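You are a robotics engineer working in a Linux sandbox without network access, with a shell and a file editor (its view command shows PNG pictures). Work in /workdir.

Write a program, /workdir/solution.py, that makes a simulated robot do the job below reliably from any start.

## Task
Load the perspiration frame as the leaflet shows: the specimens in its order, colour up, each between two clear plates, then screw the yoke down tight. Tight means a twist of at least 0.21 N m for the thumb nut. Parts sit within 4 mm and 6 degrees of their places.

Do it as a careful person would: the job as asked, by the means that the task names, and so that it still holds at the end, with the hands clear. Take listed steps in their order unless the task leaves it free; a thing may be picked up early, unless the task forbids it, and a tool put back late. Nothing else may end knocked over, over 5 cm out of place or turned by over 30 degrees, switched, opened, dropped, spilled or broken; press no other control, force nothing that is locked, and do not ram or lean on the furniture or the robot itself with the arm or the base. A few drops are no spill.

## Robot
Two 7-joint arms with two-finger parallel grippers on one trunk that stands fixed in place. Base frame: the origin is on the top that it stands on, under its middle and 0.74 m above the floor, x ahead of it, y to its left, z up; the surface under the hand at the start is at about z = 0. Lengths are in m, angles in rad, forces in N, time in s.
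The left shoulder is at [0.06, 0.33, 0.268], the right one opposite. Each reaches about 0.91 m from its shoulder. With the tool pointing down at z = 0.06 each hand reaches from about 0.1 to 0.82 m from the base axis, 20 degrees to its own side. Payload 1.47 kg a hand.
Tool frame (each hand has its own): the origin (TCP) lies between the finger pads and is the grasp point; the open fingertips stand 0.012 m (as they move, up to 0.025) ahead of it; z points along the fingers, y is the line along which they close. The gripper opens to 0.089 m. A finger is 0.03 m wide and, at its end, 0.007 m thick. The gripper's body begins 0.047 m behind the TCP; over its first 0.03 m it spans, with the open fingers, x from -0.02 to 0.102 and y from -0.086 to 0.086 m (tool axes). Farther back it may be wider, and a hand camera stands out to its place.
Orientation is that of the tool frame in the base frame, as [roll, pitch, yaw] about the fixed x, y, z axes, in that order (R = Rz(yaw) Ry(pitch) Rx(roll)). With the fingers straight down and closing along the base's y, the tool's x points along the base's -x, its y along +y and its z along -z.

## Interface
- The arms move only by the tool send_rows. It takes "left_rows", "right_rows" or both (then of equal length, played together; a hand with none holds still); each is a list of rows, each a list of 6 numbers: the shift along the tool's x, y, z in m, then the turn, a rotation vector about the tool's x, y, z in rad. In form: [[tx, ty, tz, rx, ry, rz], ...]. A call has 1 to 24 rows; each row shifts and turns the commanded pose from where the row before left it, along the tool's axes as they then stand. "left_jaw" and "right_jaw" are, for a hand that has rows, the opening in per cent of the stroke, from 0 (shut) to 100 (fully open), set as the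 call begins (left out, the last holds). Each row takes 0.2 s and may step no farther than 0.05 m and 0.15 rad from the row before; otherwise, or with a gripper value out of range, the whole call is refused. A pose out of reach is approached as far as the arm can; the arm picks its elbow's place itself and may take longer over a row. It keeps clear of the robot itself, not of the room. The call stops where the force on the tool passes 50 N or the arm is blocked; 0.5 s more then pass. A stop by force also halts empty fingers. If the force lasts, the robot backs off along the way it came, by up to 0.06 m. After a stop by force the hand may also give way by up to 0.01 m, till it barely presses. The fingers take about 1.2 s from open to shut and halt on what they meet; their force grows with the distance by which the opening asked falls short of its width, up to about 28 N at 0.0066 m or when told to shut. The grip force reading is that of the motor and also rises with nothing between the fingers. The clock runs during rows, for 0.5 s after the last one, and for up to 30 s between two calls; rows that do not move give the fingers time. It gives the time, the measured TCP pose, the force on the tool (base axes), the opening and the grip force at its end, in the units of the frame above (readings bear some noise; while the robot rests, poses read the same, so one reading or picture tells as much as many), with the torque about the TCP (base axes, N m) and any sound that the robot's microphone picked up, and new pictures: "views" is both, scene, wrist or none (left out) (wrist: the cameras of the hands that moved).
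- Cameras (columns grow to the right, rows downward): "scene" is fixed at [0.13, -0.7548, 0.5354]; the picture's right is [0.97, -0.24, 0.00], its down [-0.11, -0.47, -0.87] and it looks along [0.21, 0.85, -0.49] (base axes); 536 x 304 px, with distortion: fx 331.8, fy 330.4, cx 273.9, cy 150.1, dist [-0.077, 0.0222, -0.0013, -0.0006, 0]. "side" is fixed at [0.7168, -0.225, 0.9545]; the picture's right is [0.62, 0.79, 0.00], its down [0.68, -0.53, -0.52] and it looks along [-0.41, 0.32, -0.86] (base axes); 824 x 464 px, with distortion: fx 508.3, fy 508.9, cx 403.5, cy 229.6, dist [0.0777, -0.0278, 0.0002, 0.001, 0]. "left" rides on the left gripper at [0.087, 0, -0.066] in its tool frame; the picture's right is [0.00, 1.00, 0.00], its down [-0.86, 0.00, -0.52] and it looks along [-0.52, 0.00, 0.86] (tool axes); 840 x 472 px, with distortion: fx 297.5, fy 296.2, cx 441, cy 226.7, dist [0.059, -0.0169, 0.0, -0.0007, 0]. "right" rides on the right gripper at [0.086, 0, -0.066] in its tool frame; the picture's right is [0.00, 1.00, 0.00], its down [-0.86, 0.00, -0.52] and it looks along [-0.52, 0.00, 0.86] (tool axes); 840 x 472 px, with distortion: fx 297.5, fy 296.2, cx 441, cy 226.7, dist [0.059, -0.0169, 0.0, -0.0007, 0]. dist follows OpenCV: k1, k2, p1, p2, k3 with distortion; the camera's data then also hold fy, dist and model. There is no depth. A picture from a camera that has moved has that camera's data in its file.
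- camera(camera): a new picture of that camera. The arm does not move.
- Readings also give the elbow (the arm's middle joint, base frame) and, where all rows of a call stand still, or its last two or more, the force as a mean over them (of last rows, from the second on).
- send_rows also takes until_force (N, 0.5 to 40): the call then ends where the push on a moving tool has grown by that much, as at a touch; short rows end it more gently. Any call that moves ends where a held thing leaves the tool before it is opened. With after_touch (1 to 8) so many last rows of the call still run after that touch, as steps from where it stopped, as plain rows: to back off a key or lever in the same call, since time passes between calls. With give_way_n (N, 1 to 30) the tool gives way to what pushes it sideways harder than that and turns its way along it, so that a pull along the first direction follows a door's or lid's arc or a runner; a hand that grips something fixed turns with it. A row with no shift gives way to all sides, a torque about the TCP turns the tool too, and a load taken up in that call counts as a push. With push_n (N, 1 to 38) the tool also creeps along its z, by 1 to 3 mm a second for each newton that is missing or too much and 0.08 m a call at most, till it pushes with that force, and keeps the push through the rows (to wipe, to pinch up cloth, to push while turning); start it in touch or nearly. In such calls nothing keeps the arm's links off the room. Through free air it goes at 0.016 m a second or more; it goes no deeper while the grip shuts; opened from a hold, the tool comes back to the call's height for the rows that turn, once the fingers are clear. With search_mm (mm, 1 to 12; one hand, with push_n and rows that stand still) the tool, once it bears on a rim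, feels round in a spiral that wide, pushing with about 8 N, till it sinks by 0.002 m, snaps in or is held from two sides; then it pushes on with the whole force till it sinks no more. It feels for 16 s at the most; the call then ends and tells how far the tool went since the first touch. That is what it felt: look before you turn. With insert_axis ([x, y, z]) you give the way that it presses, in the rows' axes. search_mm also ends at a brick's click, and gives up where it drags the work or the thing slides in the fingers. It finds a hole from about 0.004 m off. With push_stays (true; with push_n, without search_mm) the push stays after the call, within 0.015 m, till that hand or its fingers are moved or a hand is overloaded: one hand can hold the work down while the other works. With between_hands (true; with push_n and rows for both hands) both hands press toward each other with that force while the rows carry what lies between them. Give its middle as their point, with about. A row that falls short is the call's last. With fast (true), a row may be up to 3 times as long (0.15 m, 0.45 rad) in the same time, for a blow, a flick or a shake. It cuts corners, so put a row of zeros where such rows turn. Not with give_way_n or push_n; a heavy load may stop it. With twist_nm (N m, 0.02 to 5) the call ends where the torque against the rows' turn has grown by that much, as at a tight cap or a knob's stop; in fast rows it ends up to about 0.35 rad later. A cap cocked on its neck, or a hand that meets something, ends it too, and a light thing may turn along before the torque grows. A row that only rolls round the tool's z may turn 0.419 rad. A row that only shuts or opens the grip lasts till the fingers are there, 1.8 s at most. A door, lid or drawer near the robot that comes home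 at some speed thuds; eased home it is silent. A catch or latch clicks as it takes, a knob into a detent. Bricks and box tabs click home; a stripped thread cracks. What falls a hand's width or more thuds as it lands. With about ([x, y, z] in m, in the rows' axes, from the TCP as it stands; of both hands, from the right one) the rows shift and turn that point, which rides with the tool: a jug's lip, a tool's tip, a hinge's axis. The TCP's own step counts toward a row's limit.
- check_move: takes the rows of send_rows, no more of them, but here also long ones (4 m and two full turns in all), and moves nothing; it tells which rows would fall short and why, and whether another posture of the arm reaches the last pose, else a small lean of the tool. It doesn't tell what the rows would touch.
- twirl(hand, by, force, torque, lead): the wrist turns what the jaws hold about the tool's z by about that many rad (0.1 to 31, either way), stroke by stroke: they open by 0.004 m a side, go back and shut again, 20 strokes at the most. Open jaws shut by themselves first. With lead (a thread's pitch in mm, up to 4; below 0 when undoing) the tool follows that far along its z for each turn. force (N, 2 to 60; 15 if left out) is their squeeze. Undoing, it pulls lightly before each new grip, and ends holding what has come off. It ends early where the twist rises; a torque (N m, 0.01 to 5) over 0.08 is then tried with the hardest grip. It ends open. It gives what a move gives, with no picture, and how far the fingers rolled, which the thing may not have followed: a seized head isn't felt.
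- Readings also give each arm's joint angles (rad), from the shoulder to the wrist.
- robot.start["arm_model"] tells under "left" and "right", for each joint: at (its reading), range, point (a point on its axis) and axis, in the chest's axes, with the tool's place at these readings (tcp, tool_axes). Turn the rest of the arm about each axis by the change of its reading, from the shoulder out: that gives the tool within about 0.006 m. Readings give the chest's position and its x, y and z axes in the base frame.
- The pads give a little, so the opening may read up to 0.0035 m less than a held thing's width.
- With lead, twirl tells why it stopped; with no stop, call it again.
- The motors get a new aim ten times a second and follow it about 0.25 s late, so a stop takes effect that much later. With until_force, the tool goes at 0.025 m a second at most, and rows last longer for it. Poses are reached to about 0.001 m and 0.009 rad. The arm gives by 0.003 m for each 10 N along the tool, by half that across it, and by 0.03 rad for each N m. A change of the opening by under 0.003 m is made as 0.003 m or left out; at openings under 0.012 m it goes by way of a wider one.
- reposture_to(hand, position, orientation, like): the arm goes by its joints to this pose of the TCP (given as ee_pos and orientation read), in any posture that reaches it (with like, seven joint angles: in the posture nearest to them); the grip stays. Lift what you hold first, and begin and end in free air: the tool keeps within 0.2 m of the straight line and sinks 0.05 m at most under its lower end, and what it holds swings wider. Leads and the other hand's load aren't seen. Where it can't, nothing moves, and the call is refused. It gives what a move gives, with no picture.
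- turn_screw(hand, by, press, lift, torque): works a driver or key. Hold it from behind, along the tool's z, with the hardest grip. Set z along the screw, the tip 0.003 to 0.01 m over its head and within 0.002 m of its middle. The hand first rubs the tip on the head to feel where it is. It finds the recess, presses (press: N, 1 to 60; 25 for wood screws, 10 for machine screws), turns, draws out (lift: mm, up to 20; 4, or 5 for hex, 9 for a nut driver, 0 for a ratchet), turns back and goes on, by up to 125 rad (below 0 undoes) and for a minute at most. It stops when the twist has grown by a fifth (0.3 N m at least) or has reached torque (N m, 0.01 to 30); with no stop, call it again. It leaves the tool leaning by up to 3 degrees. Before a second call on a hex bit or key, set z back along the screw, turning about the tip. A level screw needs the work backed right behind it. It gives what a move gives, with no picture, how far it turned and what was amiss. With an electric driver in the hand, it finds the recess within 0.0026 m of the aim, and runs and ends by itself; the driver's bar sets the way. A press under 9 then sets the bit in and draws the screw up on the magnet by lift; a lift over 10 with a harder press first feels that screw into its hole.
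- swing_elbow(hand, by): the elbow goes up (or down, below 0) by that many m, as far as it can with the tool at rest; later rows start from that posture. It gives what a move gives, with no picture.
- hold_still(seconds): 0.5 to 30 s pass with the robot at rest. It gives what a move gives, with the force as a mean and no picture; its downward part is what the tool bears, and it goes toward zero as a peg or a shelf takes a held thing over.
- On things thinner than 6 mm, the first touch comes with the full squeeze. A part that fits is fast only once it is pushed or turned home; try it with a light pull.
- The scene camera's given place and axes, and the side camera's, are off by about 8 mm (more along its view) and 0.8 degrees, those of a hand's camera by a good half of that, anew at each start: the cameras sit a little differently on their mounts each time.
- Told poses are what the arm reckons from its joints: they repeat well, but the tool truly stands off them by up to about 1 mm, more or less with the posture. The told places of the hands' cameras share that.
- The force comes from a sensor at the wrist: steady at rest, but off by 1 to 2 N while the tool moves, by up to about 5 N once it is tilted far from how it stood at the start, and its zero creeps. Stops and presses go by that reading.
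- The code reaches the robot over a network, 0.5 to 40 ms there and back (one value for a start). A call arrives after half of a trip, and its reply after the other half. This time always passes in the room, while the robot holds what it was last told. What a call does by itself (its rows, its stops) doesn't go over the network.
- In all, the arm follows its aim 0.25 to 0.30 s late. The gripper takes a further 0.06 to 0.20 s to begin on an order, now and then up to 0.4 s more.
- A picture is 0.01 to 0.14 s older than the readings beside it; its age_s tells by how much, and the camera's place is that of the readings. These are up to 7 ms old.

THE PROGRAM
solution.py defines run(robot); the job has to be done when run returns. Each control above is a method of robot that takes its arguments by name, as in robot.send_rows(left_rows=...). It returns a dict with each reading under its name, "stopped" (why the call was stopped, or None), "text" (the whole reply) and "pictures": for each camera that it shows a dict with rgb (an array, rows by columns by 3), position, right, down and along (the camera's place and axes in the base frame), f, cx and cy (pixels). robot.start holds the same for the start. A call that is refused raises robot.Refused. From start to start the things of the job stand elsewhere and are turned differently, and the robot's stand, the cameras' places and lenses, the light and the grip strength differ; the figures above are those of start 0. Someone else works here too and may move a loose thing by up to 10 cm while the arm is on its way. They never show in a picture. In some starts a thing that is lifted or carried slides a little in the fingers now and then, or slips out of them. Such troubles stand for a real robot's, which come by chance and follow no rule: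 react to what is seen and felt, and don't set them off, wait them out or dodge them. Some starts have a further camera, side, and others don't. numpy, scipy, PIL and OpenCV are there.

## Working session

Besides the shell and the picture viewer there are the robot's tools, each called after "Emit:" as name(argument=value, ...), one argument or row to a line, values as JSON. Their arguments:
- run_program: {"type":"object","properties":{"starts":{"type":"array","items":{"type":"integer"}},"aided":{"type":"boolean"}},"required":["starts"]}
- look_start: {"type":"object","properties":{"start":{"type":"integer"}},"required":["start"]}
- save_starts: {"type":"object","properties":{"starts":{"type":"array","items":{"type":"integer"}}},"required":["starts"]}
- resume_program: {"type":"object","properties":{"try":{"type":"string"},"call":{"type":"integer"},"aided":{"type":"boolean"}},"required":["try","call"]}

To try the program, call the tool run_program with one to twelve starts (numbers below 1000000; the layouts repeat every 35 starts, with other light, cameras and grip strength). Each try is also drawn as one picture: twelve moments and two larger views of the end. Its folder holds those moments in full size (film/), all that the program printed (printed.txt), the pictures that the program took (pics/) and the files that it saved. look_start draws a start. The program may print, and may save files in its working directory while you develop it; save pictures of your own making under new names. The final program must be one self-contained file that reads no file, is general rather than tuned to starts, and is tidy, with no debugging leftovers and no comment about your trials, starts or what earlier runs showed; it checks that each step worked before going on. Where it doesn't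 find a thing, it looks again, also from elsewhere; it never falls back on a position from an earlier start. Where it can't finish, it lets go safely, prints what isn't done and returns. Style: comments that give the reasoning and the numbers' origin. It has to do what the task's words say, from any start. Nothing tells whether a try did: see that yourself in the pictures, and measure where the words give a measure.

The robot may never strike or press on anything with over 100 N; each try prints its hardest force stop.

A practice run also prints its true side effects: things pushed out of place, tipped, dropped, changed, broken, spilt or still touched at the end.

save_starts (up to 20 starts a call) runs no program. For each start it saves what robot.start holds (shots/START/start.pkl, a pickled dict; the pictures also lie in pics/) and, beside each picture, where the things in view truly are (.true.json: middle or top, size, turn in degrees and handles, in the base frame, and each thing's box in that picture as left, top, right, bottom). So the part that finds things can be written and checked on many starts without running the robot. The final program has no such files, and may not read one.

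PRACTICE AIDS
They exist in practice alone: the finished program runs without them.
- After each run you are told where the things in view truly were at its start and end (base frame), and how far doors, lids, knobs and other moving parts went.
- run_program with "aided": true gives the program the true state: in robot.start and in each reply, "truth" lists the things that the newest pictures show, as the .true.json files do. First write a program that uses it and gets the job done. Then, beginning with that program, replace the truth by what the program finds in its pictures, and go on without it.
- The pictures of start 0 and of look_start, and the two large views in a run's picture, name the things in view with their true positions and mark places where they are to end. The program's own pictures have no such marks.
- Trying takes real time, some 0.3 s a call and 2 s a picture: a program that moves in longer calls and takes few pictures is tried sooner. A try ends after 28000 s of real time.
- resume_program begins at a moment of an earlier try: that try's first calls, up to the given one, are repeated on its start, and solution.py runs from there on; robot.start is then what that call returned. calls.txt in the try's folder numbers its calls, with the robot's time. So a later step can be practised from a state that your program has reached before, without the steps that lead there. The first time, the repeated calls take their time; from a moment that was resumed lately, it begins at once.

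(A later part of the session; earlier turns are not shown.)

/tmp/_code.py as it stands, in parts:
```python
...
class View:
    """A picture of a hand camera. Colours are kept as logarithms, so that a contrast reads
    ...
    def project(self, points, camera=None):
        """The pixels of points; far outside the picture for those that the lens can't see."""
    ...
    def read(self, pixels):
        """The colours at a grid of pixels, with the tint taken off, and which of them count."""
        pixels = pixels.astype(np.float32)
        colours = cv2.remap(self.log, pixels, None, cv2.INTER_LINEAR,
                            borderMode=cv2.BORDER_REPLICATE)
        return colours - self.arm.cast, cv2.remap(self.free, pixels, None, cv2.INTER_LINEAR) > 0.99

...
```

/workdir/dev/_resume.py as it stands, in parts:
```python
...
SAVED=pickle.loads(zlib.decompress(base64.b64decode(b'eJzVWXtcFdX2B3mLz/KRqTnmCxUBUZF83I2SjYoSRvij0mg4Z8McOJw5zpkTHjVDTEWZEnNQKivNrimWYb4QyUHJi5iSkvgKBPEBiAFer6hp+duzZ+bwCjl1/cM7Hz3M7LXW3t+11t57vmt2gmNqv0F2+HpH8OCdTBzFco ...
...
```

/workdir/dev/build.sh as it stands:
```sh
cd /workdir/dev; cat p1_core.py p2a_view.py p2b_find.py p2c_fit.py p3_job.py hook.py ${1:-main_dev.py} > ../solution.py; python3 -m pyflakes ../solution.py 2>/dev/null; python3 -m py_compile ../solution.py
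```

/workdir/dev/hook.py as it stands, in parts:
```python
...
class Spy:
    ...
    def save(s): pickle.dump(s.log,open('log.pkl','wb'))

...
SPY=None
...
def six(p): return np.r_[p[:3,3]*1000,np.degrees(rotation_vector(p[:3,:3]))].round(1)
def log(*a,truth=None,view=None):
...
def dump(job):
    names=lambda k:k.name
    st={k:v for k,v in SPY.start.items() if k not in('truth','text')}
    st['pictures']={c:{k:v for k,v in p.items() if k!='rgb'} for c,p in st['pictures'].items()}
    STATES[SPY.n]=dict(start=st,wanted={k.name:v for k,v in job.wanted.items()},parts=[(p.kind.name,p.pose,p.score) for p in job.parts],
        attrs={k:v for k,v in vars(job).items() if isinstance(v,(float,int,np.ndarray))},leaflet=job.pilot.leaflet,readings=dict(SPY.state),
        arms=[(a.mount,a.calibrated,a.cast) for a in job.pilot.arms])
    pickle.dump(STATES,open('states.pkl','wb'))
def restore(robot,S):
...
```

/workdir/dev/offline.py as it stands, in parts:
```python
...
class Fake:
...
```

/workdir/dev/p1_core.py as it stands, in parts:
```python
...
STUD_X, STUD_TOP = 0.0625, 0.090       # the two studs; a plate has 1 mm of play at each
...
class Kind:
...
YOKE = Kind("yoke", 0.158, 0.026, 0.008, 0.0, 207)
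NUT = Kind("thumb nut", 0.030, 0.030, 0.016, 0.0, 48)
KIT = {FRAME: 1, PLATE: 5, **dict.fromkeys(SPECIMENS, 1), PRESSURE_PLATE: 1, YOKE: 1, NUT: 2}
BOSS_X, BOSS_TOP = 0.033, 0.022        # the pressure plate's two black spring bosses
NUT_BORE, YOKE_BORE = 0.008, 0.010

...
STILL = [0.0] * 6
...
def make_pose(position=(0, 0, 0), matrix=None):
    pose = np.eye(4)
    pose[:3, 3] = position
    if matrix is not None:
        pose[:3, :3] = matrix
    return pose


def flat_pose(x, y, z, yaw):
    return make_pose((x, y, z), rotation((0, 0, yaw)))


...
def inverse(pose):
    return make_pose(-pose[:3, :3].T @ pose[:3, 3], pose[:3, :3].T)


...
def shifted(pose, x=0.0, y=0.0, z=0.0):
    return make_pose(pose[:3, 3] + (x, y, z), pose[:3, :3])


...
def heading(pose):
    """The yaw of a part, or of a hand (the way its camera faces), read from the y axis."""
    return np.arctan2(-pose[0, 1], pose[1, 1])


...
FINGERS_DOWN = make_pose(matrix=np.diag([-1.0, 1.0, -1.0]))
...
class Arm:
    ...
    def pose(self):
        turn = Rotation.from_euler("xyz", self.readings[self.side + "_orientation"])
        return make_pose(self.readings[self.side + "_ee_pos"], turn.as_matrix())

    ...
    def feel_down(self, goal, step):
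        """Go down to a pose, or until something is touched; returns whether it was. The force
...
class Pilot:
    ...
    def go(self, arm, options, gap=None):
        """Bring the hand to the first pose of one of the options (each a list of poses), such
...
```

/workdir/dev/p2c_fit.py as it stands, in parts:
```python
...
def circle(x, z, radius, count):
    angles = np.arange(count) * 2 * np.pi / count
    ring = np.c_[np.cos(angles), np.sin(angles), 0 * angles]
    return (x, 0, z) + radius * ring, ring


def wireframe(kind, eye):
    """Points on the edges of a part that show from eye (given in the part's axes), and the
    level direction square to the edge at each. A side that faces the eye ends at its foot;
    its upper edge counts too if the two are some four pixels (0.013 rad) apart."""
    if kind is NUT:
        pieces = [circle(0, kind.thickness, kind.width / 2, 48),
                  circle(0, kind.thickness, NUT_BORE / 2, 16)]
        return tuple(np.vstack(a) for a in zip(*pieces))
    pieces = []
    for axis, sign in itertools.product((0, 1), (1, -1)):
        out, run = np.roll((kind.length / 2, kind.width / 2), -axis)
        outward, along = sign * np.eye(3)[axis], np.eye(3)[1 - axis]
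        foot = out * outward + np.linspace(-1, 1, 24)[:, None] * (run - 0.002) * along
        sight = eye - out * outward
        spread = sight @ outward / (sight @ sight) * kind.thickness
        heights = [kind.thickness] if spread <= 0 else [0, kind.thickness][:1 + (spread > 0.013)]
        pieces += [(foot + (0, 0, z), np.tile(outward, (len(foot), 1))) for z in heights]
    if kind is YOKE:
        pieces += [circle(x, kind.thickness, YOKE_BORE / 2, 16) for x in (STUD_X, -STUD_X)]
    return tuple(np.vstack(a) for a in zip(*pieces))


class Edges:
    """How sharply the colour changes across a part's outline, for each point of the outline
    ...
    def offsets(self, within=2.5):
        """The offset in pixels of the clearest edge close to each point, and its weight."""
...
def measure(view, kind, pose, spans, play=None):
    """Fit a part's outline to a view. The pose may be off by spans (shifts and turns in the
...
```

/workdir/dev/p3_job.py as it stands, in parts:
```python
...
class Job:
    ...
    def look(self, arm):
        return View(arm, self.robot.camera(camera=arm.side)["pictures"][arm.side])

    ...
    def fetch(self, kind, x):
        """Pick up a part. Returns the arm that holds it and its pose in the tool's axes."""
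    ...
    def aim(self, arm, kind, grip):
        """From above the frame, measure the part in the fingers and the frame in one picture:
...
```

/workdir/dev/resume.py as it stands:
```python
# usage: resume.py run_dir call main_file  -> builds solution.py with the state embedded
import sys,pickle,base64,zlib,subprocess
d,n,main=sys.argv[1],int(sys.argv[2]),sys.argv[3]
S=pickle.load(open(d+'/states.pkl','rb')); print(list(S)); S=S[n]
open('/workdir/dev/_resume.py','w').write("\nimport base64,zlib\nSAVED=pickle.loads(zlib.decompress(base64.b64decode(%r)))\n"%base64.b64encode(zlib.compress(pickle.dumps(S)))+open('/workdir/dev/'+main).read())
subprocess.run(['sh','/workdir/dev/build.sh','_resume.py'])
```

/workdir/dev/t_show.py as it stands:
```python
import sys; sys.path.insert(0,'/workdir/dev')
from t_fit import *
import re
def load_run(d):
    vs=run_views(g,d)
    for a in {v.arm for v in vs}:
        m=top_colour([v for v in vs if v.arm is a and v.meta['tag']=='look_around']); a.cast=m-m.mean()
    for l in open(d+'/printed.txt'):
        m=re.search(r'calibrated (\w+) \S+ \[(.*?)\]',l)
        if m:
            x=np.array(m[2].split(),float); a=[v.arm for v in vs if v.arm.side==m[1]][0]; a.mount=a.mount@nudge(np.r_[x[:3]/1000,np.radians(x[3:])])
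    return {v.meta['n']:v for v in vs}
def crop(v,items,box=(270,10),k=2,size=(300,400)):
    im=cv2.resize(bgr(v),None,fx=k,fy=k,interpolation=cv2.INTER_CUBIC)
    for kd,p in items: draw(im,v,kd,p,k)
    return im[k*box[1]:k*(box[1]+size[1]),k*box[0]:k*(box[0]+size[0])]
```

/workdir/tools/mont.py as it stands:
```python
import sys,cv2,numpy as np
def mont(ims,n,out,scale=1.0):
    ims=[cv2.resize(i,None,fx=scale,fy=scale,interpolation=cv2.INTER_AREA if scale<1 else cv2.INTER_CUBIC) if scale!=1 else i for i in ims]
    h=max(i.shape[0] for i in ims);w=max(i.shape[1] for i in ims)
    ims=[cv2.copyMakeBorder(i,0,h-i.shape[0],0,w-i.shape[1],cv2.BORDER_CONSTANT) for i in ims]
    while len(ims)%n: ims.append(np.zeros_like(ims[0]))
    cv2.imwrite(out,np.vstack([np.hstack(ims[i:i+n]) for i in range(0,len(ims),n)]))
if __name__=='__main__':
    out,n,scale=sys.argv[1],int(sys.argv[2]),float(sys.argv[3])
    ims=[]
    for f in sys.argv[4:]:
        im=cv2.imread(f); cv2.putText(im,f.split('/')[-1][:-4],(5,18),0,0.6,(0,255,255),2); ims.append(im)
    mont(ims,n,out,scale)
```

Emit:
resume_program(
  try="012_start0",
  call=215,
  aided=true,
)

```text
start 0: the program ran to its end; ended at 525 s after 107 calls; force stops 0; side effects: none; picture: runs/014_start0/film.png
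truly, at the start (base frame, m): frame base middle [0.297, 0.099, 0.045], turned -125.0 degrees; acrylic plate middle [0.26, 0.269, 0.015], turned 20.0 degrees; webbing specimen middle [0.263, -0.204, 0.013], turned -1.0 degrees; acrylic plate middle [0.228, 0.354, 0.015], turned 20.0 degrees; webbing specimen middle [0.266, -0.058, 0.013], turned -1.0 degrees; acrylic plate middle [0.197, 0.438, 0.015], turned 20.0 degrees; webbing specimen middle [0.262, -0.277, 0.013], turned -1.0 degrees; acrylic plate middle [0.459, 0.398, 0.015], turned 13.0 degrees; webbing specimen middle [0.265, -0.131, 0.013], turned -1.0 degrees; acrylic plate middle [0.438, 0.485, 0.015], turned 13.0 degrees; pressure plate middle [0.479, 0.31, 0.023], turned 13.0 degrees; yoke bar middle [0.449, -0.105, 0.004], turned -62.0 degrees; thumb nut middle [0.404, -0.258, 0.008], turned 9.0 degrees; thumb nut middle [0.443, 0.128, 0.008], turned -60.0 degrees; plate rest middle [0.459, 0.398, 0.006], turned -77.0 degrees; plate rest middle [0.264, -0.168, 0.006], turned -91.0 degrees
truly, at the end (base frame, m): frame base middle [0.297, 0.099, 0.045], turned -125.0 degrees; acrylic plate middle [0.298, 0.099, 0.016], turned 55.0 degrees; webbing specimen middle [0.298, 0.098, 0.02], turned 55.0 degrees; acrylic plate middle [0.298, 0.1, 0.024], turned 55.0 degrees; webbing specimen middle [0.297, 0.098, 0.027], turned 55.0 degrees; acrylic plate middle [0.298, 0.098, 0.046], turned -125.0 degrees; webbing specimen middle [0.297, 0.098, 0.035], turned 54.0 degrees; acrylic plate middle [0.297, 0.099, 0.031], turned -125.0 degrees; webbing specimen middle [0.298, 0.098, 0.042], turned 54.0 degrees; acrylic plate middle [0.297, 0.098, 0.038], turned -125.0 degrees; pressure plate middle [0.298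, 0.098, 0.059], turned 55.0 degrees; yoke bar middle [0.298, 0.099, 0.074], turned -125.0 degrees; thumb nut middle [0.404, -0.258, 0.008], turned 9.0 degrees; thumb nut middle [0.443, 0.128, 0.008], turned -60.0 degrees; plate rest middle [0.228, 0.354, 0.006], turned -70.0 degrees; plate rest middle [0.264, -0.168, 0.006], turned -91.0 degrees
ches the last pose)
  [33] check: left hand would fall short: row 9, 10, 11, 12 (row 9: the arm would meet the robot's body; short by 0.051 m and 0.0 rad; another posture of the arm reaches the last pose)
[33]   reposture left [ 1.4   0.32 -2.2   2.22 -2.86 -1.13  2.52]
  [36] reposture left [ 1.4   0.32 -2.2   2.22 -2.86 -1.13  2.52] [1.267, 0.387, -2.133, 2.229, -2.779, -1.15, 2.412]
[39]   size clear plate 0.92 [-5.5 13.4 -2.  -0.   0.2  1.6] | true [ 1.2 -0.1] foot 2.0 yaw -0.3 tilt 0
[41]   size clear plate 0.85 [-0.4 -0.2 -1.1  0.1 -0.3 -0.1] | true [1.6 0. ] foot 1.1 yaw -0.2 tilt 0
[43]   low [-0.2  1.1 -0.9  0.  -0.  -0. ]
[49]   aim 0.92 [-1.3 -0.  -0.6  0.1 -0.4 -0.1] frame 1.0 [ 0.2 -0.   0.1] | true [-0.3 -0.1] foot 0.6 yaw 0.5 tilt 0
  [56] touch z=65.0 [0.7, 1.1, 0.5] [-0.07, 0.04, 0.02] stopped in row 8 (left
  [57] touch z=65.0 [0.5, 0.8, 0.6] [-0.05, 0.02, 0.01] stopped in row 4 (left
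[57]   lowered [-0.1 -0.4 -1.1  0.1  0.1 -0.1] [0.5 0.8 0.6] [-0.05, 0.02, 0.01]
[60]   laid | true [-1.  -0.1] foot -1.0 yaw 0.5 tilt 0
[60] LAY pressure plate
[63]   size pressure plate 0.88 [11.2  3.1 -1.7 -0.   0.6  1.8] | true [-1.7 -0.1] foot 1.7 yaw -0.0 tilt 0
[65]   size pressure plate 0.77 [ 0.6  0.4 -1.2  0.1  0.3  0.1] | true [-2.2 -0.5] foot 1.2 yaw -0.1 tilt 0
[67]   low [ 0.1 -0.6  0.   0.1  0.2 -0.1]
[72]   aim 0.81 [-1.4 -0.  -0.7  0.1 -0.8 -0.1] frame 1.0 [-0.1 -0.1  0. ] | true [-1.  -0.4] foot 0.9 yaw -0.1 tilt 0
  [79] touch z=69.6 [0.2, 1.0, -1.6] [-0.07, 0.02, 0.02] stopped in row 8 (left
  [80] touch z=69.6 [-0.1, 1.0, -1.5] [-0.01, -0.05, 0.03] stopped in row 4 (left
[80]   lowered [-0.2 -0.4 -1.4 -0.1 -0.3 -0. ] [-0.1  1.  -1.5] [-0.01, -0.05, 0.03]
[83]   laid | true [-0.3 -0.8] foot -1.0 yaw 0.5 tilt 0
[83] LAY yoke
[83]   reposture left [ 0.81 -0.72  0.03  2.65  0.02  1.22 -0.28]
[89]   size yoke 0.97 [ 4.4 -7.4 -1.2  0.  -0.5  1.4] | true [-0.5  0.8] foot 1.2 yaw 0.3 tilt 0
[91]   size yoke 0.93 [-0.7 -0.3  0.3 -0.1 -0.6 -0.1] | true [0.2 1. ] foot -0.3 yaw 0.4 tilt 0
[93]   low [-0.1  0.5 -0.   0.2  0.1 -0.2]
[98]   aim 0.96 [-0.1 -0.   0.5 -0.  -0.5 -0.2] frame 0.98 [ 0.2  0.3 -0.1] | true [-0.3  0.2] foot -1.1 yaw 0.5 tilt 1
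  [103] touch z=95.7 [-0.1, 1.3, -1.4] [-0.17, -0.01, 0.02] stopped in row 7 (left
  [104] touch z=96.0 [0.1, 1.2, -1.5] [-0.14, 0.01, 0.02] stopped in row 4 (left
[104]   lowered [ 0.4 -0.1 -0.3  0.2 -0.1  0.1] [ 0.1  1.2 -1.5] [-0.14, 0.01, 0.02]
[107]   laid | true [ 0.3 -0.5] foot -1.0 yaw 0.6 tilt 0
```

```bash
cd /workdir; tail -2 runs/014_start0/calls.txt; cat > dev/r3.py <<'E'

def nuts():
    for t in SPY.truth:
        if t['name'] in('thumb nut','frame base','yoke bar'): print('    ',t['name'],t['centre'],t['yaw'],t['tilt'],t['foot_top_z'])
def run(robot):
    robot,job=restore(robot,SAVED); L,R=job.pilot.arms
    try:
        x=STUD_X
        arm,grip=job.fetch(NUT,x); print(arm.side,six(grip),arm.gap,heading(arm.pose),heading(job.frame))
        seat=job.frame@flat_pose(x,0,STUD_TOP,0)
        opts=[[shifted(seat,z=0.012)@flat_pose(0,0,0,t)@inverse(grip)] for t in(0,)]
        job.go(arm,opts); held,ok=job.aim(arm,NUT,grip); print(held is not None,ok); grip=held if held is not None else grip
        seat=job.frame@flat_pose(x,0,STUD_TOP,0); tool=seat@inverse(grip)
        job.pilot.run(arm,[shifted(tool,z=0.005)]); job.look(arm)
        print(arm.feel_down(shifted(tool,z=-0.014),0.0012)); log('low',six(inverse(seat)@arm.pose@grip),arm.force); job.look(arm); nuts(); dump(job)
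        for i in range(2):
            r=robot.twirl(hand=arm.side,by=6.3,lead=1.25,force=15,torque=0.05); arm.readings.update(r); print(r['text'].split('\n')[-3:],six(arm.pose),r[arm.side+'_torque'],arm.force,arm.gap,arm.joints); job.look(arm); nuts()
    finally: robot.save()
E
python3 dev/resume.py runs/014_start0 107 r3.py
```

```text
321 525.0 s send_rows
322 525.0 s camera
[27, 60, 83, 107]
```

Emit:
resume_program(
  try="014_start0",
  call=322,
  aided=true,
)

```text
start 0: the program ran to its end; ended at 600 s after 21 calls; force stops 0; side effects: none; picture: runs/015_start0/film.png
truly, at the start (base frame, m): frame base middle [0.297, 0.099, 0.045], turned -125.0 degrees; acrylic plate middle [0.26, 0.269, 0.015], turned 20.0 degrees; webbing specimen middle [0.263, -0.204, 0.013], turned -1.0 degrees; acrylic plate middle [0.228, 0.354, 0.015], turned 20.0 degrees; webbing specimen middle [0.266, -0.058, 0.013], turned -1.0 degrees; acrylic plate middle [0.197, 0.438, 0.015], turned 20.0 degrees; webbing specimen middle [0.262, -0.277, 0.013], turned -1.0 degrees; acrylic plate middle [0.459, 0.398, 0.015], turned 13.0 degrees; webbing specimen middle [0.265, -0.131, 0.013], turned -1.0 degrees; acrylic plate middle [0.438, 0.485, 0.015], turned 13.0 degrees; pressure plate middle [0.479, 0.31, 0.023], turned 13.0 degrees; yoke bar middle [0.449, -0.105, 0.004], turned -62.0 degrees; thumb nut middle [0.404, -0.258, 0.008], turned 9.0 degrees; thumb nut middle [0.443, 0.128, 0.008], turned -60.0 degrees; plate rest middle [0.459, 0.398, 0.006], turned -77.0 degrees; plate rest middle [0.264, -0.168, 0.006], turned -91.0 degrees
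truly, at the end (base frame, m): frame base middle [0.297, 0.099, 0.045], turned -125.0 degrees; acrylic plate middle [0.298, 0.098, 0.016], turned 55.0 degrees; webbing specimen middle [0.298, 0.098, 0.02], turned 55.0 degrees; acrylic plate middle [0.298, 0.1, 0.024], turned 55.0 degrees; webbing specimen middle [0.297, 0.098, 0.027], turned 55.0 degrees; acrylic plate middle [0.297, 0.099, 0.046], turned -125.0 degrees; webbing specimen middle [0.296, 0.099, 0.035], turned 55.0 degrees; acrylic plate middle [0.297, 0.099, 0.031], turned -125.0 degrees; webbing specimen middle [0.297, 0.099, 0.042], turned 54.0 degrees; acrylic plate middle [0.297, 0.099, 0.038], turned -125.0 degrees; pressure plate middle [0.297, 0.098, 0.059], turned 55.0 degrees; yoke bar middle [0.298, 0.099, 0.074], turned -125.0 degrees; thumb nut middle [0.404, -0.258, 0.008], turned 9.0 degrees; thumb nut middle [0.314, 0.206, 0.015], turned 10.0 degrees; plate rest middle [0.23, 0.354, 0.006], turned -69.0 degrees; plate rest middle [0.459, 0.398, 0.006], turned -77.0 degrees
[3]   size thumb nut 0.92 [ 6.5 -8.  -5.6  0.2 -0.1 -0. ] | true [-1.6 -1.3] foot 5.6 yaw -60.0 tilt 0
[5]   size thumb nut 0.78 [-1.  -0.5 -1.6  0.3 -0.1  0. ] | true [-0.6 -0.8] foot 1.6 yaw -60.0 tilt 0
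[7]   low [-0.1 -0.6 -0.2 -0.2  0.1 -0.2]
left [  0.1   0.   29.9   0.  180.    0. ] 0.0288 0.7885854682564897 0.9497366486032147
[12]   aim 0.56 [ 4.4  0.4 -4.6 -0.1  0.4  0. ] frame 0.62 [-0.3  0.3  0.2] | true [-5.6 -0.5] foot 4.7 yaw 74.7 tilt 0
True True
  [15] touch z=119.9 [-0.2, 0.8, 0.9] [-0.11, -0.04, 0.02] stopped in row 11 (lef
  [16] touch z=120.0 [-0.4, 0.7, 0.9] [-0.07, -0.04, 0.02] stopped in row 4 (left
True
[16] low [ 0.1 -0.4 -4.5 -0.4 -0.2  0.2] [-0.4  0.7  0.9]
     frame base [0.297, 0.099, 0.045] -125.0 0 [0.0, 0.09]
     yoke bar [0.298, 0.099, 0.074] -125.0 0 [0.07, 0.078]
     thumb nut [0.404, -0.258, 0.008] 9.0 0 [0.0, 0.016]
     thumb nut [0.331, 0.145, 0.098] -50.0 1 [0.09, 0.106]
  [18] twirl stopped: the grip shut on nothing
['fingers rolled: 1.047', 'strokes: 1', 'stopped: the grip shut on nothing'] [331.2 139.5 122.9 179.   -8.7   0.8] [-0.11, 0.04, 0.01] [0.3 0.5 0.7] 0.016 [ 0.32 -0.33  0.3   2.69  0.15  0.76  0.4 ]
     frame base [0.297, 0.099, 0.045] -125.0 0 [0.0, 0.09]
     yoke bar [0.298, 0.099, 0.074] -125.0 0 [0.07, 0.078]
     thumb nut [0.404, -0.258, 0.008] 9.0 0 [0.0, 0.016]
     thumb nut [0.329, 0.139, 0.093] -22.0 86 [0.074, 0.112]
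  [20] twirl stopped: the grip shut on nothing
['fingers rolled: 2.112', 'strokes: 4', 'stopped: the grip shut on nothing'] [325.1 147.5 123.  -29.5 177.3  -1.1] [-0.1, 0.03, 0.01] [0.2 0.8 0.5] 0.0 [ 0.72 -0.35 -0.13  2.72 -0.06  0.76 -2.17]
     frame base [0.297, 0.099, 0.045] -125.0 0 [0.0, 0.09]
     yoke bar [0.298, 0.099, 0.074] -125.0 0 [0.07, 0.078]
     thumb nut [0.404, -0.258, 0.008] 9.0 0 [0.0, 0.016]
     thumb nut [0.314, 0.206, 0.015] 10.0 145 [-0.003, 0.034]
```

```bash
cd /workdir; cat > /tmp/s.py <<'E'
import sys; sys.path.insert(0,'/workdir/tools')
from mont import mont
import cv2,glob
fs=sorted(glob.glob('runs/015_start0/pics/*left.png'))[-7:]
ims=[cv2.resize(cv2.imread(f)[60:440,280:600],None,fx=1.3,fy=1.3,interpolation=cv2.INTER_CUBIC) for f in fs[:6]]
mont(ims,3,'/tmp/m.png'); print(fs)
E
python3 /tmp/s.py
```

```text
['runs/015_start0/pics/371_left.png', 'runs/015_start0/pics/374_left.png', 'runs/015_start0/pics/381_left.png', 'runs/015_start0/pics/383_left.png', 'runs/015_start0/pics/386_left.png', 'runs/015_start0/pics/389_left.png', 'runs/015_start0/pics/392_left.png']
```

View /tmp/m.png

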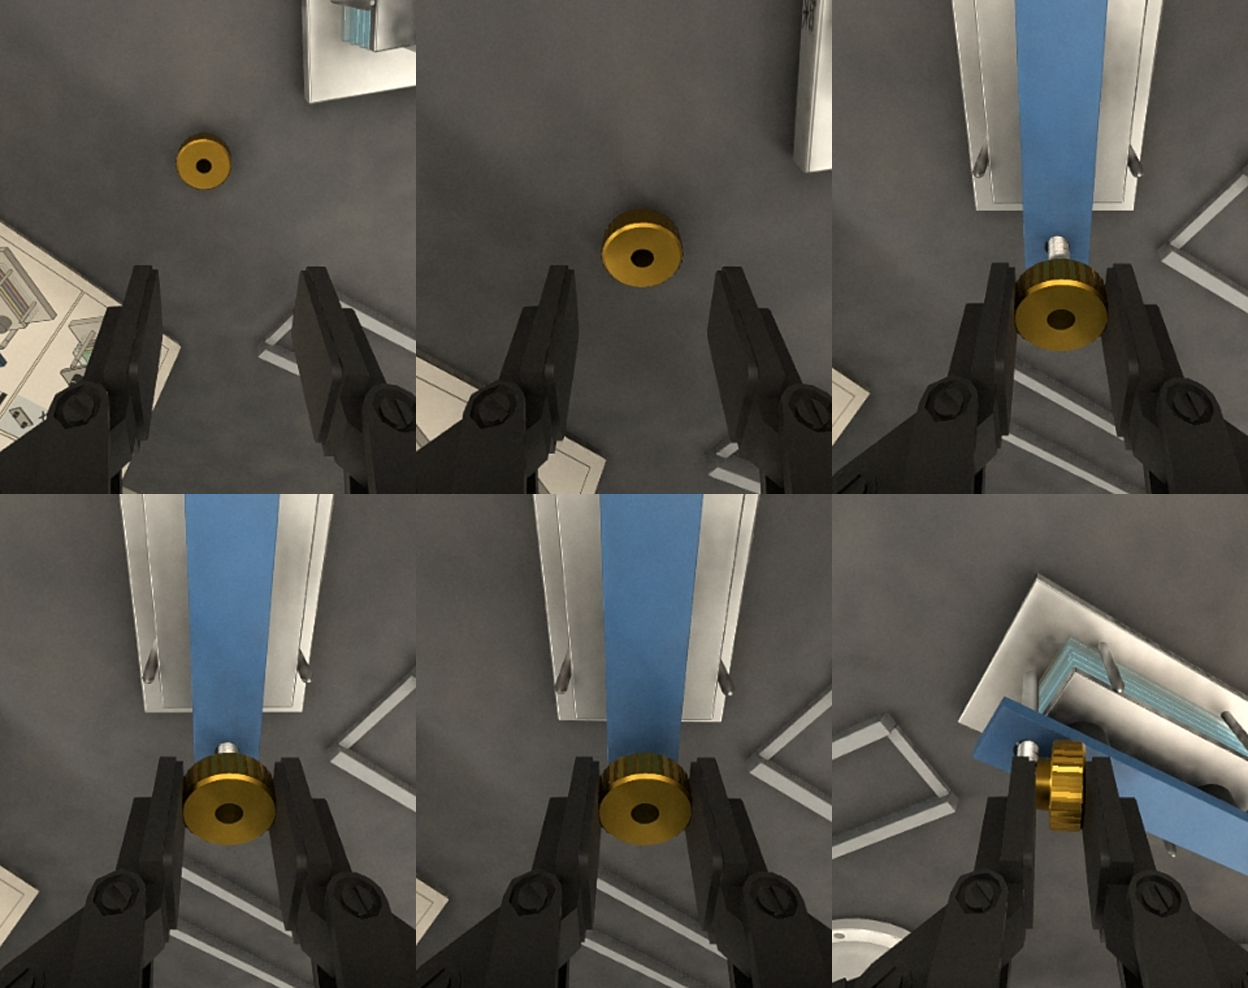

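```bash
cd /workdir; cat > /tmp/s.py <<'E'
import sys; sys.path.insert(0,'/workdir/tools')
from mont import mont
import cv2,glob
f=lambda n,x,y,k=5,w=120:cv2.resize(cv2.imread(f'runs/015_start0/pics/{n}_left.png')[y:y+w,x:x+w],None,fx=k,fy=k,interpolation=cv2.INTER_CUBIC)
mont([f(374,395,195),f(381,395,225),f(389,395,225),f(371,378,125)],2,'/tmp/m.png',0.85)
E
python3 /tmp/s.py
```

```text
(no output)
```

View /tmp/m.png

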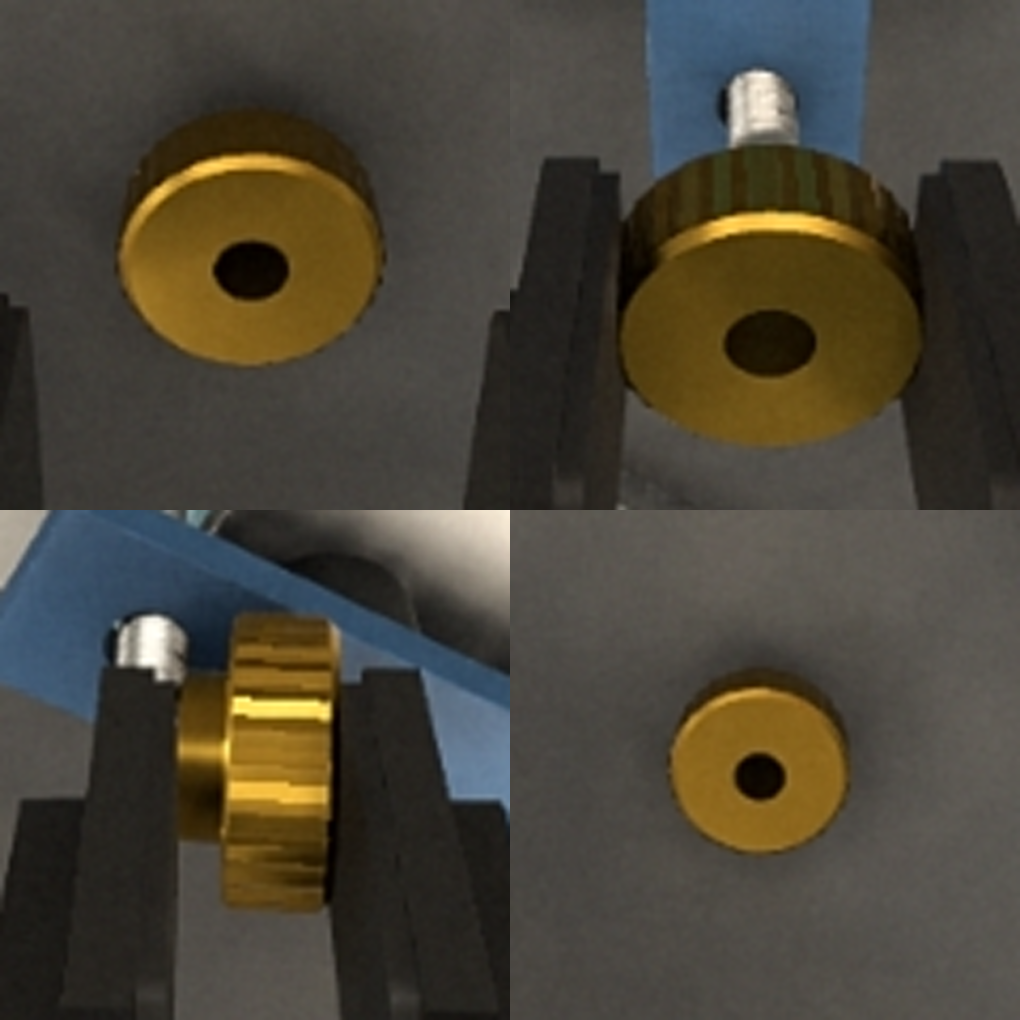

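```bash
cd /workdir; python3 - <<'E'
p='/workdir/dev/p2c_fit.py'; s=open(p).read()
s=s.replace("""        pieces = [circle(0, kind.thickness, kind.width / 2, 48),
                  circle(0, kind.thickness, NUT_BORE / 2, 16)]
        return tuple(np.vstack(a) for a in zip(*pieces))
""","""        rim, outward = circle(0, NUT_HEAD[1], kind.width / 2, 40)
        rim[((eye - rim) * outward).sum(1) > 0, 2] = NUT_HEAD[0]
        bore, inward = circle(0, kind.thickness, NUT_BORE / 2, 32)
        return np.vstack([rim, bore]), np.vstack([outward, inward])
""")
open(p,'w').write(s)
p='/workdir/dev/p1_core.py'; s=open(p).read()
s=s.replace('NUT = Kind("thumb nut", 0.030, 0.030,','NUT = Kind("thumb nut", 0.0293, 0.0293,')
s=s.replace("NUT_BORE, YOKE_BORE = 0.008, 0.010","NUT_BORE, YOKE_BORE = 0.0085, 0.010\nNUT_HEAD = (0.0055, 0.015)             # its knurled rim, between the hub and the chamfer")
open(p,'w').write(s)
E
cat >> dev/t_show.py <<'E'
def load_resumed(d,sd,n):
    """views of a resumed try; sd,n: folder and key of the dumped state"""
    S=pickle.load(open(sd+'/states.pkl','rb'))[n]; L=pickle.load(open(d+'/log.pkl','rb')); rd=dict(S['start'])
    arms={c:Arm(Fake(S['start']),rd,c) for c in('left','right')}
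    for a,(m,c,t) in zip(arms.values(),S['arms']): a.mount,a.calibrated,a.cast=m,c,t
    out={}
    for c in arms:
        Lc=[l for l in L if l['cam']==c and l['n']>0]; fs=sorted(glob.glob(f"{d}/pics/*_{c}.png"))[-len(Lc):]
        for l,f in zip(Lc,fs):
            rd.update(l['state']); v=View(arms[c],dict(l,rgb=cv2.imread(f)[...,::-1])); v.meta=l; v.file=f; out[l['n']]=v
    return out,S
E
cat > dev/t_nut.py <<'E'
import sys; sys.path.insert(0,'/workdir/dev')
from t_show import *
V,S=load_resumed('runs/015_start0','runs/014_start0',107); print(list(V)); ims=[]
for n in(3,5,12,14,17):
    v=V[n]; held=n>10
    p0=v.tool@make_pose((0,0,.0299),FINGERS_DOWN[:3,:3]) if held else flat_pose(.443,.128,0,heading(v.tool))
    for spans in((.008,0.008,.004,0,0,0),(.008,0.008,0,0,0,0)):
        p,s=measure(v,NUT,p0,spans,(0,0,0,.01,.01,0)); e=Edges(v,NUT,p,np.zeros(6)); o,w=e.offsets()
        f=lambda m:np.round(np.average(o[m],weights=w[m]+1e-6),2)
        print(n,round(s,2),six(inverse(p0)@p),'bias foot,rim,bore',f(e.points[:,2]<.01),f(e.points[:,2]==.015),f(e.points[:,2]==.016))
    c=v.project(p[:3,3]).astype(int); ims.append(crop(v,[(NUT,p)],(c[0]-50,c[1]-35),4,(100,100)))
mont(ims,3,'/tmp/m.png')
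E
python3 dev/t_nut.py
```

```text
[3, 5, 12, 14, 17, 19, 21]
3 1.0 [-0.26  0.14  0.78  0.02  0.18  0.  ] bias foot,rim,bore 0.45 -0.24 -0.15
3 0.92 [ 0.12  0.1  -0.    0.01  0.17  0.  ] bias foot,rim,bore 0.56 -0.19 -0.13
5 0.95 [-2.16  0.06  3.39  0.01  0.21  0.  ] bias foot,rim,bore 0.18 -0.19 -0.27
5 0.72 [ 0.68  0.09  0.   -0.03 -0.08 -0.  ] bias foot,rim,bore 1.42 0.03 -0.05
12 0.98 [-3.53 -0.08  2.94  0.   -0.01  0.  ] bias foot,rim,bore 0.18 0.08 -0.2
12 0.72 [-0.34  0.09 -0.   -0.02 -0.3   0.  ] bias foot,rim,bore 1.67 0.79 0.09
14 1.0 [-3.55 -0.08  2.96 -0.01 -0.02  0.  ] bias foot,rim,bore 0.08 0.08 -0.2
14 0.65 [-0.35  0.09 -0.   -0.02 -0.31  0.  ] bias foot,rim,bore 1.66 0.81 0.09
17 1.0 [-3.58 -0.08  3.   -0.   -0.02 -0.  ] bias foot,rim,bore 0.11 0.08 -0.2
17 0.72 [-0.33  0.1  -0.   -0.01 -0.31  0.  ] bias foot,rim,bore 1.72 0.8 0.1
```

View /tmp/m.png

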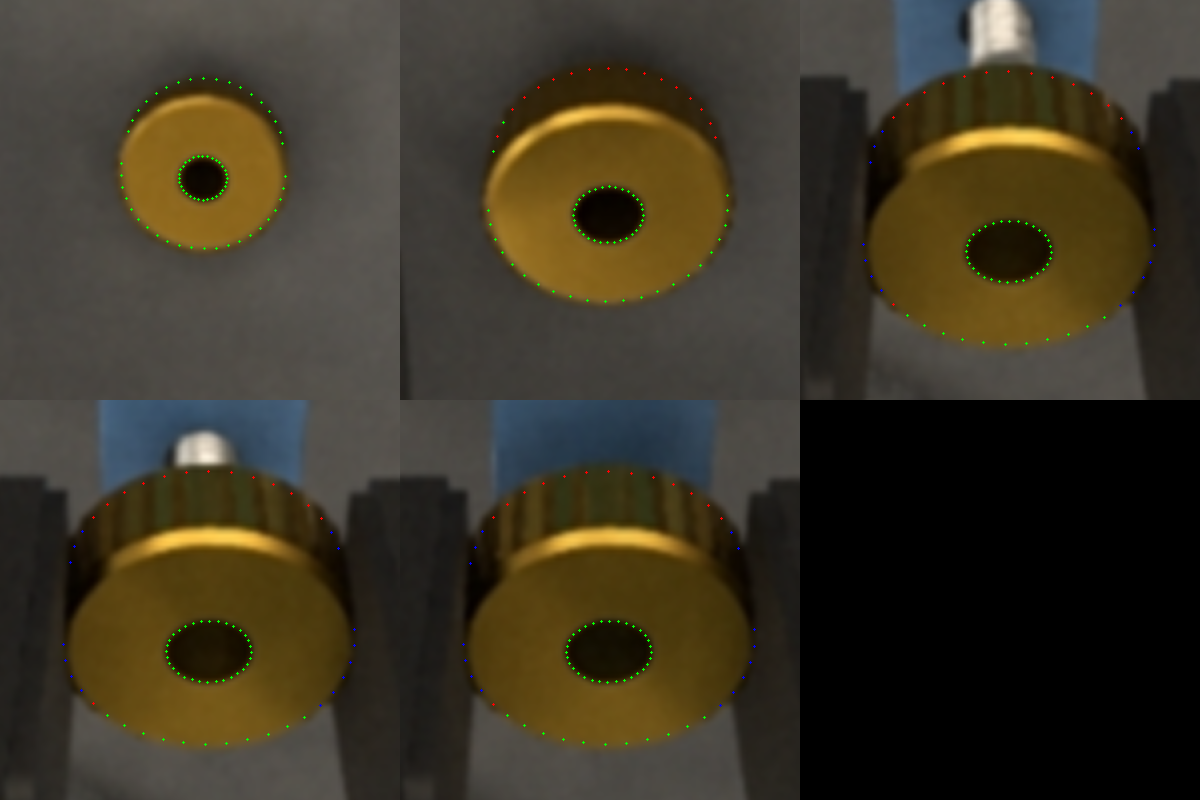

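```bash
cd /workdir; python3 - <<'E'
p='/workdir/dev/p2c_fit.py'; s=open(p).read()
s=s.replace("""        rim, outward = circle(0, NUT_HEAD[1], kind.width / 2, 40)
        rim[((eye - rim) * outward).sum(1) > 0, 2] = NUT_HEAD[0]
        bore, inward = circle(0, kind.thickness, NUT_BORE / 2, 32)
        return np.vstack([rim, bore]), np.vstack([outward, inward])
""","""        foot, outward = circle(0, NUT_HUB, kind.width / 2, 40)
        top = circle(0, kind.thickness - 0.0002, kind.width / 2 - 0.0008, 40)[0]    # chamfered
        facing = ((eye - foot) * outward).sum(1, keepdims=True) > 0
        pieces = [(np.where(facing, foot, top), outward),
                  circle(0, kind.thickness, NUT_BORE / 2, 32)]
        return tuple(np.vstack(a) for a in zip(*pieces))
""")
open(p,'w').write(s)
p='/workdir/dev/p1_core.py'; s=open(p).read()
s=s.replace('NUT = Kind("thumb nut", 0.0293, 0.0293,','NUT = Kind("thumb nut", 0.030, 0.030,')
s=s.replace("NUT_HEAD = (0.0055, 0.015)             # its knurled rim, between the hub and the chamfer","NUT_HUB = 0.005                        # the height of the boss under a nut's knurled head")
open(p,'w').write(s)
E
sed -i 's/f(e.points\[:,2\]==.015)/f(np.abs(e.points[:,2]-.0158)<1e-5)/' dev/t_nut.py; python3 dev/t_nut.py
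```

```text
[3, 5, 12, 14, 17, 19, 21]
3 0.95 [ 0.49  0.07 -0.53  0.01  0.1  -0.  ] bias foot,rim,bore 0.03 0.01 -0.11
3 0.98 [ 0.26  0.1  -0.    0.02  0.11  0.  ] bias foot,rim,bore 0.08 -0.04 -0.13
5 0.98 [-0.07  0.1   0.84  0.03  0.13  0.  ] bias foot,rim,bore 0.12 -0.01 -0.1
5 0.98 [ 0.58  0.13 -0.   -0.    0.03  0.  ] bias foot,rim,bore 0.38 0.14 -0.05
12 0.96 [-1.17  0.04  0.7  -0.02 -0.07  0.  ] bias foot,rim,bore 0.05 0.09 0.04
12 0.96 [-0.44  0.08 -0.   -0.02 -0.22  0.  ] bias foot,rim,bore 0.34 0.28 0.1
14 0.96 [-1.12  0.04  0.67 -0.03 -0.09  0.  ] bias foot,rim,bore -0.03 0.1 0.04
14 0.96 [-0.44  0.08 -0.   -0.03 -0.24  0.  ] bias foot,rim,bore 0.24 0.31 0.1
17 1.0 [-1.22  0.04  0.77 -0.03 -0.09  0.  ] bias foot,rim,bore -0.03 0.09 0.04
17 0.96 [-0.43  0.09 -0.   -0.02 -0.25  0.  ] bias foot,rim,bore 0.29 0.3 0.11
```

```bash
cd /workdir; python3 - <<'E'
p='/workdir/dev/r3.py'; s=open(p).read()
s=s.replace("shifted(seat,z=0.012)@","shifted(seat,z=0.02)@")
s=s.replace("""        for i in range(2):
            r=robot""","""        if (arm.pose@grip)[2,3]>0.0885:
            r=robot.send_rows(**{arm.side+'_rows':[STILL]*3},push_n=8,search_mm=3); arm.readings.update(r); print(r['text'].split('\\n')[-4:]); log('search',six(inverse(seat)@arm.pose@grip),arm.force); job.look(arm); nuts()
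        for i in range(2):
            r=robot""")
open(p,'w').write(s)
E
python3 dev/resume.py runs/014_start0 107 r3.py
```

```text
[27, 60, 83, 107]
```

Emit:
resume_program(
  try="014_start0",
  call=322,
  aided=true,
)

```text
start 0: the program ran to its end; ended at 608 s after 21 calls; force stops 0; side effects: none; picture: runs/016_start0/film.png
truly, at the start (base frame, m): frame base middle [0.297, 0.099, 0.045], turned -125.0 degrees; acrylic plate middle [0.26, 0.269, 0.015], turned 20.0 degrees; webbing specimen middle [0.263, -0.204, 0.013], turned -1.0 degrees; acrylic plate middle [0.228, 0.354, 0.015], turned 20.0 degrees; webbing specimen middle [0.266, -0.058, 0.013], turned -1.0 degrees; acrylic plate middle [0.197, 0.438, 0.015], turned 20.0 degrees; webbing specimen middle [0.262, -0.277, 0.013], turned -1.0 degrees; acrylic plate middle [0.459, 0.398, 0.015], turned 13.0 degrees; webbing specimen middle [0.265, -0.131, 0.013], turned -1.0 degrees; acrylic plate middle [0.438, 0.485, 0.015], turned 13.0 degrees; pressure plate middle [0.479, 0.31, 0.023], turned 13.0 degrees; yoke bar middle [0.449, -0.105, 0.004], turned -62.0 degrees; thumb nut middle [0.404, -0.258, 0.008], turned 9.0 degrees; thumb nut middle [0.443, 0.128, 0.008], turned -60.0 degrees; plate rest middle [0.459, 0.398, 0.006], turned -77.0 degrees; plate rest middle [0.264, -0.168, 0.006], turned -91.0 degrees
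truly, at the end (base frame, m): frame base middle [0.297, 0.099, 0.045], turned -125.0 degrees; acrylic plate middle [0.298, 0.099, 0.016], turned 55.0 degrees; webbing specimen middle [0.298, 0.098, 0.02], turned 55.0 degrees; acrylic plate middle [0.298, 0.1, 0.024], turned 55.0 degrees; webbing specimen middle [0.297, 0.098, 0.027], turned 55.0 degrees; acrylic plate middle [0.297, 0.099, 0.046], turned -125.0 degrees; acrylic plate middle [0.297, 0.099, 0.031], turned -125.0 degrees; acrylic plate middle [0.297, 0.099, 0.038], turned -125.0 degrees; pressure plate middle [0.297, 0.098, 0.059], turned 55.0 degrees; yoke bar middle [0.298, 0.099, 0.074], turned -125.0 degrees; thumb nut middle [0.404, -0.258, 0.008], turned 9.0 degrees; thumb nut middle [0.333, 0.15, 0.092], turned -53.0 degrees; plate rest middle [0.228, 0.354, 0.006], turned -70.0 degrees; plate rest middle [0.459, 0.398, 0.006], turned -77.0 degrees; plate rest middle [0.264, -0.168, 0.006], turned -91.0 degrees; leaflet middle [0.66, 0.014, 0.133], turned -91.0 degrees
[3]   size thumb nut 0.98 [ 5.  -9.2 -0.6 -0.2  0.3 -0. ] | true [-0.3 -0.2] foot 0.6 yaw -60.0 tilt 0
[5]   size thumb nut 1.0 [-0.2 -0.2  0.6 -0.1  0.1  0. ] | true [-0.   0.1] foot -0.6 yaw -60.0 tilt 0
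[7]   low [-0.8  0.2  0.1  0.2 -0.3 -0. ]
left [  0.9   0.   29.6   0.  180.    0. ] 0.0288 0.7855746903194082 0.9497366486032147
[12]   aim 1.0 [-0.1 -0.   1.   0.   0.1  0. ] frame 0.62 [-0.4  0.5  0.1] | true [ 0.1 -0. ] foot -1.5 yaw 74.8 tilt 1
True True
  [15] touch z=115.7 [-0.2, 0.8, 0.7] [-0.07, 0.01, 0.02] stopped in row 9 (left
  [16] touch z=115.7 [-0.1, 0.7, 1.0] [-0.09, -0.01, 0.04] stopped in row 3 (left
True
[16] low [-0.2 -0.1 -2.9 -0.3  0.2 -0.3] [-0.1  0.7  1. ]
     frame base [0.297, 0.099, 0.045] -125.0 0 [0.0, 0.09]
     yoke bar [0.298, 0.099, 0.074] -125.0 0 [0.07, 0.078]
     thumb nut [0.404, -0.258, 0.008] 9.0 0 [0.0, 0.016]
     thumb nut [0.333, 0.15, 0.094] -51.0 0 [0.086, 0.102]
['chest axes: [[1.0, 0.0, 0.0], [0.0, 1.0, 0.0], [0.0, 0.0, 1.0]]', 'fingers rolled: 6.301', 'strokes: 3'] [332.7 149.6 114.  -80.4 160.6  -0.4] [-0.17, -0.03, 0.01] [-0.2  1.2  0.7] 0.0443 [ 0.61 -0.3  -0.03  2.71 -0.02  0.72 -1.61]
     frame base [0.297, 0.099, 0.045] -125.0 0 [0.0, 0.09]
     yoke bar [0.298, 0.099, 0.074] -125.0 0 [0.07, 0.078]
     thumb nut [0.404, -0.258, 0.008] 9.0 0 [0.0, 0.016]
     thumb nut [0.333, 0.15, 0.093] -52.0 0 [0.085, 0.101]
['chest axes: [[1.0, 0.0, 0.0], [0.0, 1.0, 0.0], [0.0, 0.0, 1.0]]', 'fingers rolled: 6.301', 'strokes: 3'] [333.  149.9 112.4 -78.2 161.9  -0.7] [-0.14, 0.02, 0.01] [0.1 1.  1. ] 0.0443 [ 0.6  -0.3  -0.02  2.72 -0.01  0.72 -1.65]
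     frame base [0.297, 0.099, 0.045] -125.0 0 [0.0, 0.09]
     yoke bar [0.298, 0.099, 0.074] -125.0 0 [0.07, 0.078]
     thumb nut [0.404, -0.258, 0.008] 9.0 0 [0.0, 0.016]
     thumb nut [0.333, 0.15, 0.092] -53.0 0 [0.084, 0.1]
```

```bash
cd /workdir; cat > dev/r4.py <<'E'

def nuts():
    for t in SPY.truth:
        if t['name'] in('thumb nut','frame base','yoke bar'): print('    ',t['name'],t['centre'],t['yaw'],t['tilt'],t['foot_top_z'])
def run(robot):
    robot,job=restore(robot,SAVED); L,R=job.pilot.arms; arm=L
    try:
        for i in range(4):
            r=robot.twirl(hand=arm.side,by=18.9,lead=1.25,force=15,torque=0.05); arm.readings.update(r); print(r['t'],r['text'].split('chest axes')[1][60:],six(arm.pose),r[arm.side+'_torque'],arm.force,arm.gap,arm.joints); job.look(arm); nuts()
            if r['stopped'] or 'twist' in r['text']: break
        dump(job)
        r=robot.twirl(hand=arm.side,by=6.3,lead=1.25,force=15,torque=0.3); arm.readings.update(r); print(r['t'],r['text'].split('chest axes')[1][60:],six(arm.pose),r[arm.side+'_torque'],arm.force,arm.gap,arm.joints); job.look(arm); nuts()
        print({k:v for k,v in r.items() if k not in('text','truth','pictures') and not k.startswith(('left','right'))})
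    finally: robot.save()
E
python3 dev/resume.py runs/016_start0 17 r4.py
```

```text
[17]
```

Emit:
resume_program(
  try="016_start0",
  call=343,
  aided=true,
)

```text
start 0: the program ran to its end; ended at 756 s after 6 calls; force stops 0; side effects: none; picture: runs/017_start0/film.png
truly, at the start (base frame, m): frame base middle [0.297, 0.099, 0.045], turned -125.0 degrees; acrylic plate middle [0.26, 0.269, 0.015], turned 20.0 degrees; webbing specimen middle [0.263, -0.204, 0.013], turned -1.0 degrees; acrylic plate middle [0.228, 0.354, 0.015], turned 20.0 degrees; webbing specimen middle [0.266, -0.058, 0.013], turned -1.0 degrees; acrylic plate middle [0.197, 0.438, 0.015], turned 20.0 degrees; webbing specimen middle [0.262, -0.277, 0.013], turned -1.0 degrees; acrylic plate middle [0.459, 0.398, 0.015], turned 13.0 degrees; webbing specimen middle [0.265, -0.131, 0.013], turned -1.0 degrees; acrylic plate middle [0.438, 0.485, 0.015], turned 13.0 degrees; pressure plate middle [0.479, 0.31, 0.023], turned 13.0 degrees; yoke bar middle [0.449, -0.105, 0.004], turned -62.0 degrees; thumb nut middle [0.404, -0.258, 0.008], turned 9.0 degrees; thumb nut middle [0.443, 0.128, 0.008], turned -60.0 degrees; plate rest middle [0.459, 0.398, 0.006], turned -77.0 degrees; plate rest middle [0.264, -0.168, 0.006], turned -91.0 degrees
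truly, at the end (base frame, m): frame base middle [0.297, 0.099, 0.045], turned -125.0 degrees; acrylic plate middle [0.298, 0.099, 0.017], turned 55.0 degrees; webbing specimen middle [0.298, 0.098, 0.02], turned 55.0 degrees; acrylic plate middle [0.297, 0.1, 0.024], turned 55.0 degrees; webbing specimen middle [0.297, 0.098, 0.028], turned 55.0 degrees; acrylic plate middle [0.297, 0.099, 0.046], turned -125.0 degrees; acrylic plate middle [0.297, 0.099, 0.031], turned -125.0 degrees; acrylic plate middle [0.297, 0.099, 0.039], turned -125.0 degrees; pressure plate middle [0.296, 0.099, 0.06], turned 55.0 degrees; yoke bar middle [0.298, 0.099, 0.077], turned -125.0 degrees; thumb nut middle [0.404, -0.258, 0.008], turned 9.0 degrees; thumb nut middle [0.333, 0.15, 0.086], turned 151.0 degrees; plate rest middle [0.228, 0.354, 0.006], turned -70.0 degrees; plate rest middle [0.459, 0.398, 0.006], turned -77.0 degrees; plate rest middle [0.264, -0.168, 0.006], turned -91.0 degrees; leaflet middle [0.66, 0.014, 0.133], turned -91.0 degrees
677.3 s rolled: 17.628
strokes: 7 [332.9 150.4 109.1  87.9 156.7  -0.1] [-0.09, -0.02, 0.0] [-0.2  0.7  0.5] 0.0443 [ 1.65 -0.58 -1.1   2.68 -0.69  0.88 -3.06]
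     frame base [0.297, 0.099, 0.045] -125.0 0 [0.0, 0.09]
     yoke bar [0.298, 0.099, 0.075] -125.0 0 [0.071, 0.079]
     thumb nut [0.404, -0.258, 0.008] 9.0 0 [0.0, 0.016]
     thumb nut [0.333, 0.15, 0.088] 16.0 0 [0.08, 0.096]
  [3] twirl stopped: the twist at the wrist rose to the torque asked for
728.9 s rolled: 7.505
strokes: 5
stopped: the twist at the wrist rose to the torque asked for [ 333.1  150.2  107.4  143.3 -108.9    0.6] [-0.08, -0.05, 0.01] [-0.4  0.7  0.9] 0.0443 [ 0.99 -0.31 -0.42  2.72 -0.19  0.71 -0.57]
     frame base [0.297, 0.099, 0.045] -125.0 0 [0.0, 0.09]
     yoke bar [0.298, 0.099, 0.075] -125.0 0 [0.071, 0.079]
     thumb nut [0.404, -0.258, 0.008] 9.0 0 [0.0, 0.016]
     thumb nut [0.333, 0.15, 0.087] -59.0 0 [0.079, 0.095]
  [5] twirl stopped: the twist at the wrist rose to the torque asked for
755.6 s rolled: 1.868
strokes: 4
stopped: the twist at the wrist rose to the torque asked for [333.6 150.5 106.9 -24.1 178.1  -0.4] [-0.11, 0.0, 0.0] [0.  0.9 0.9] 0.0443 [ 1.15 -0.33 -0.59  2.71 -0.28  0.72 -2.08]
     frame base [0.297, 0.099, 0.045] -125.0 0 [0.0, 0.09]
     yoke bar [0.298, 0.099, 0.077] -125.0 3 [0.069, 0.085]
     thumb nut [0.404, -0.258, 0.008] 9.0 0 [0.0, 0.016]
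     thumb nut [0.333, 0.15, 0.086] 151.0 0 [0.078, 0.094]
{'stopped': 'the twist at the wrist rose to the torque asked for', 't': 755.6, 'chest position': [0.0001, 0.0001, 0.2681], 'chest axes': [[1.0, 0.0, 0.0], [0.0, 1.0, 0.0], [0.0, 0.0, 1.0]], 'fingers rolled': 1.868, 'strokes': 4}
```

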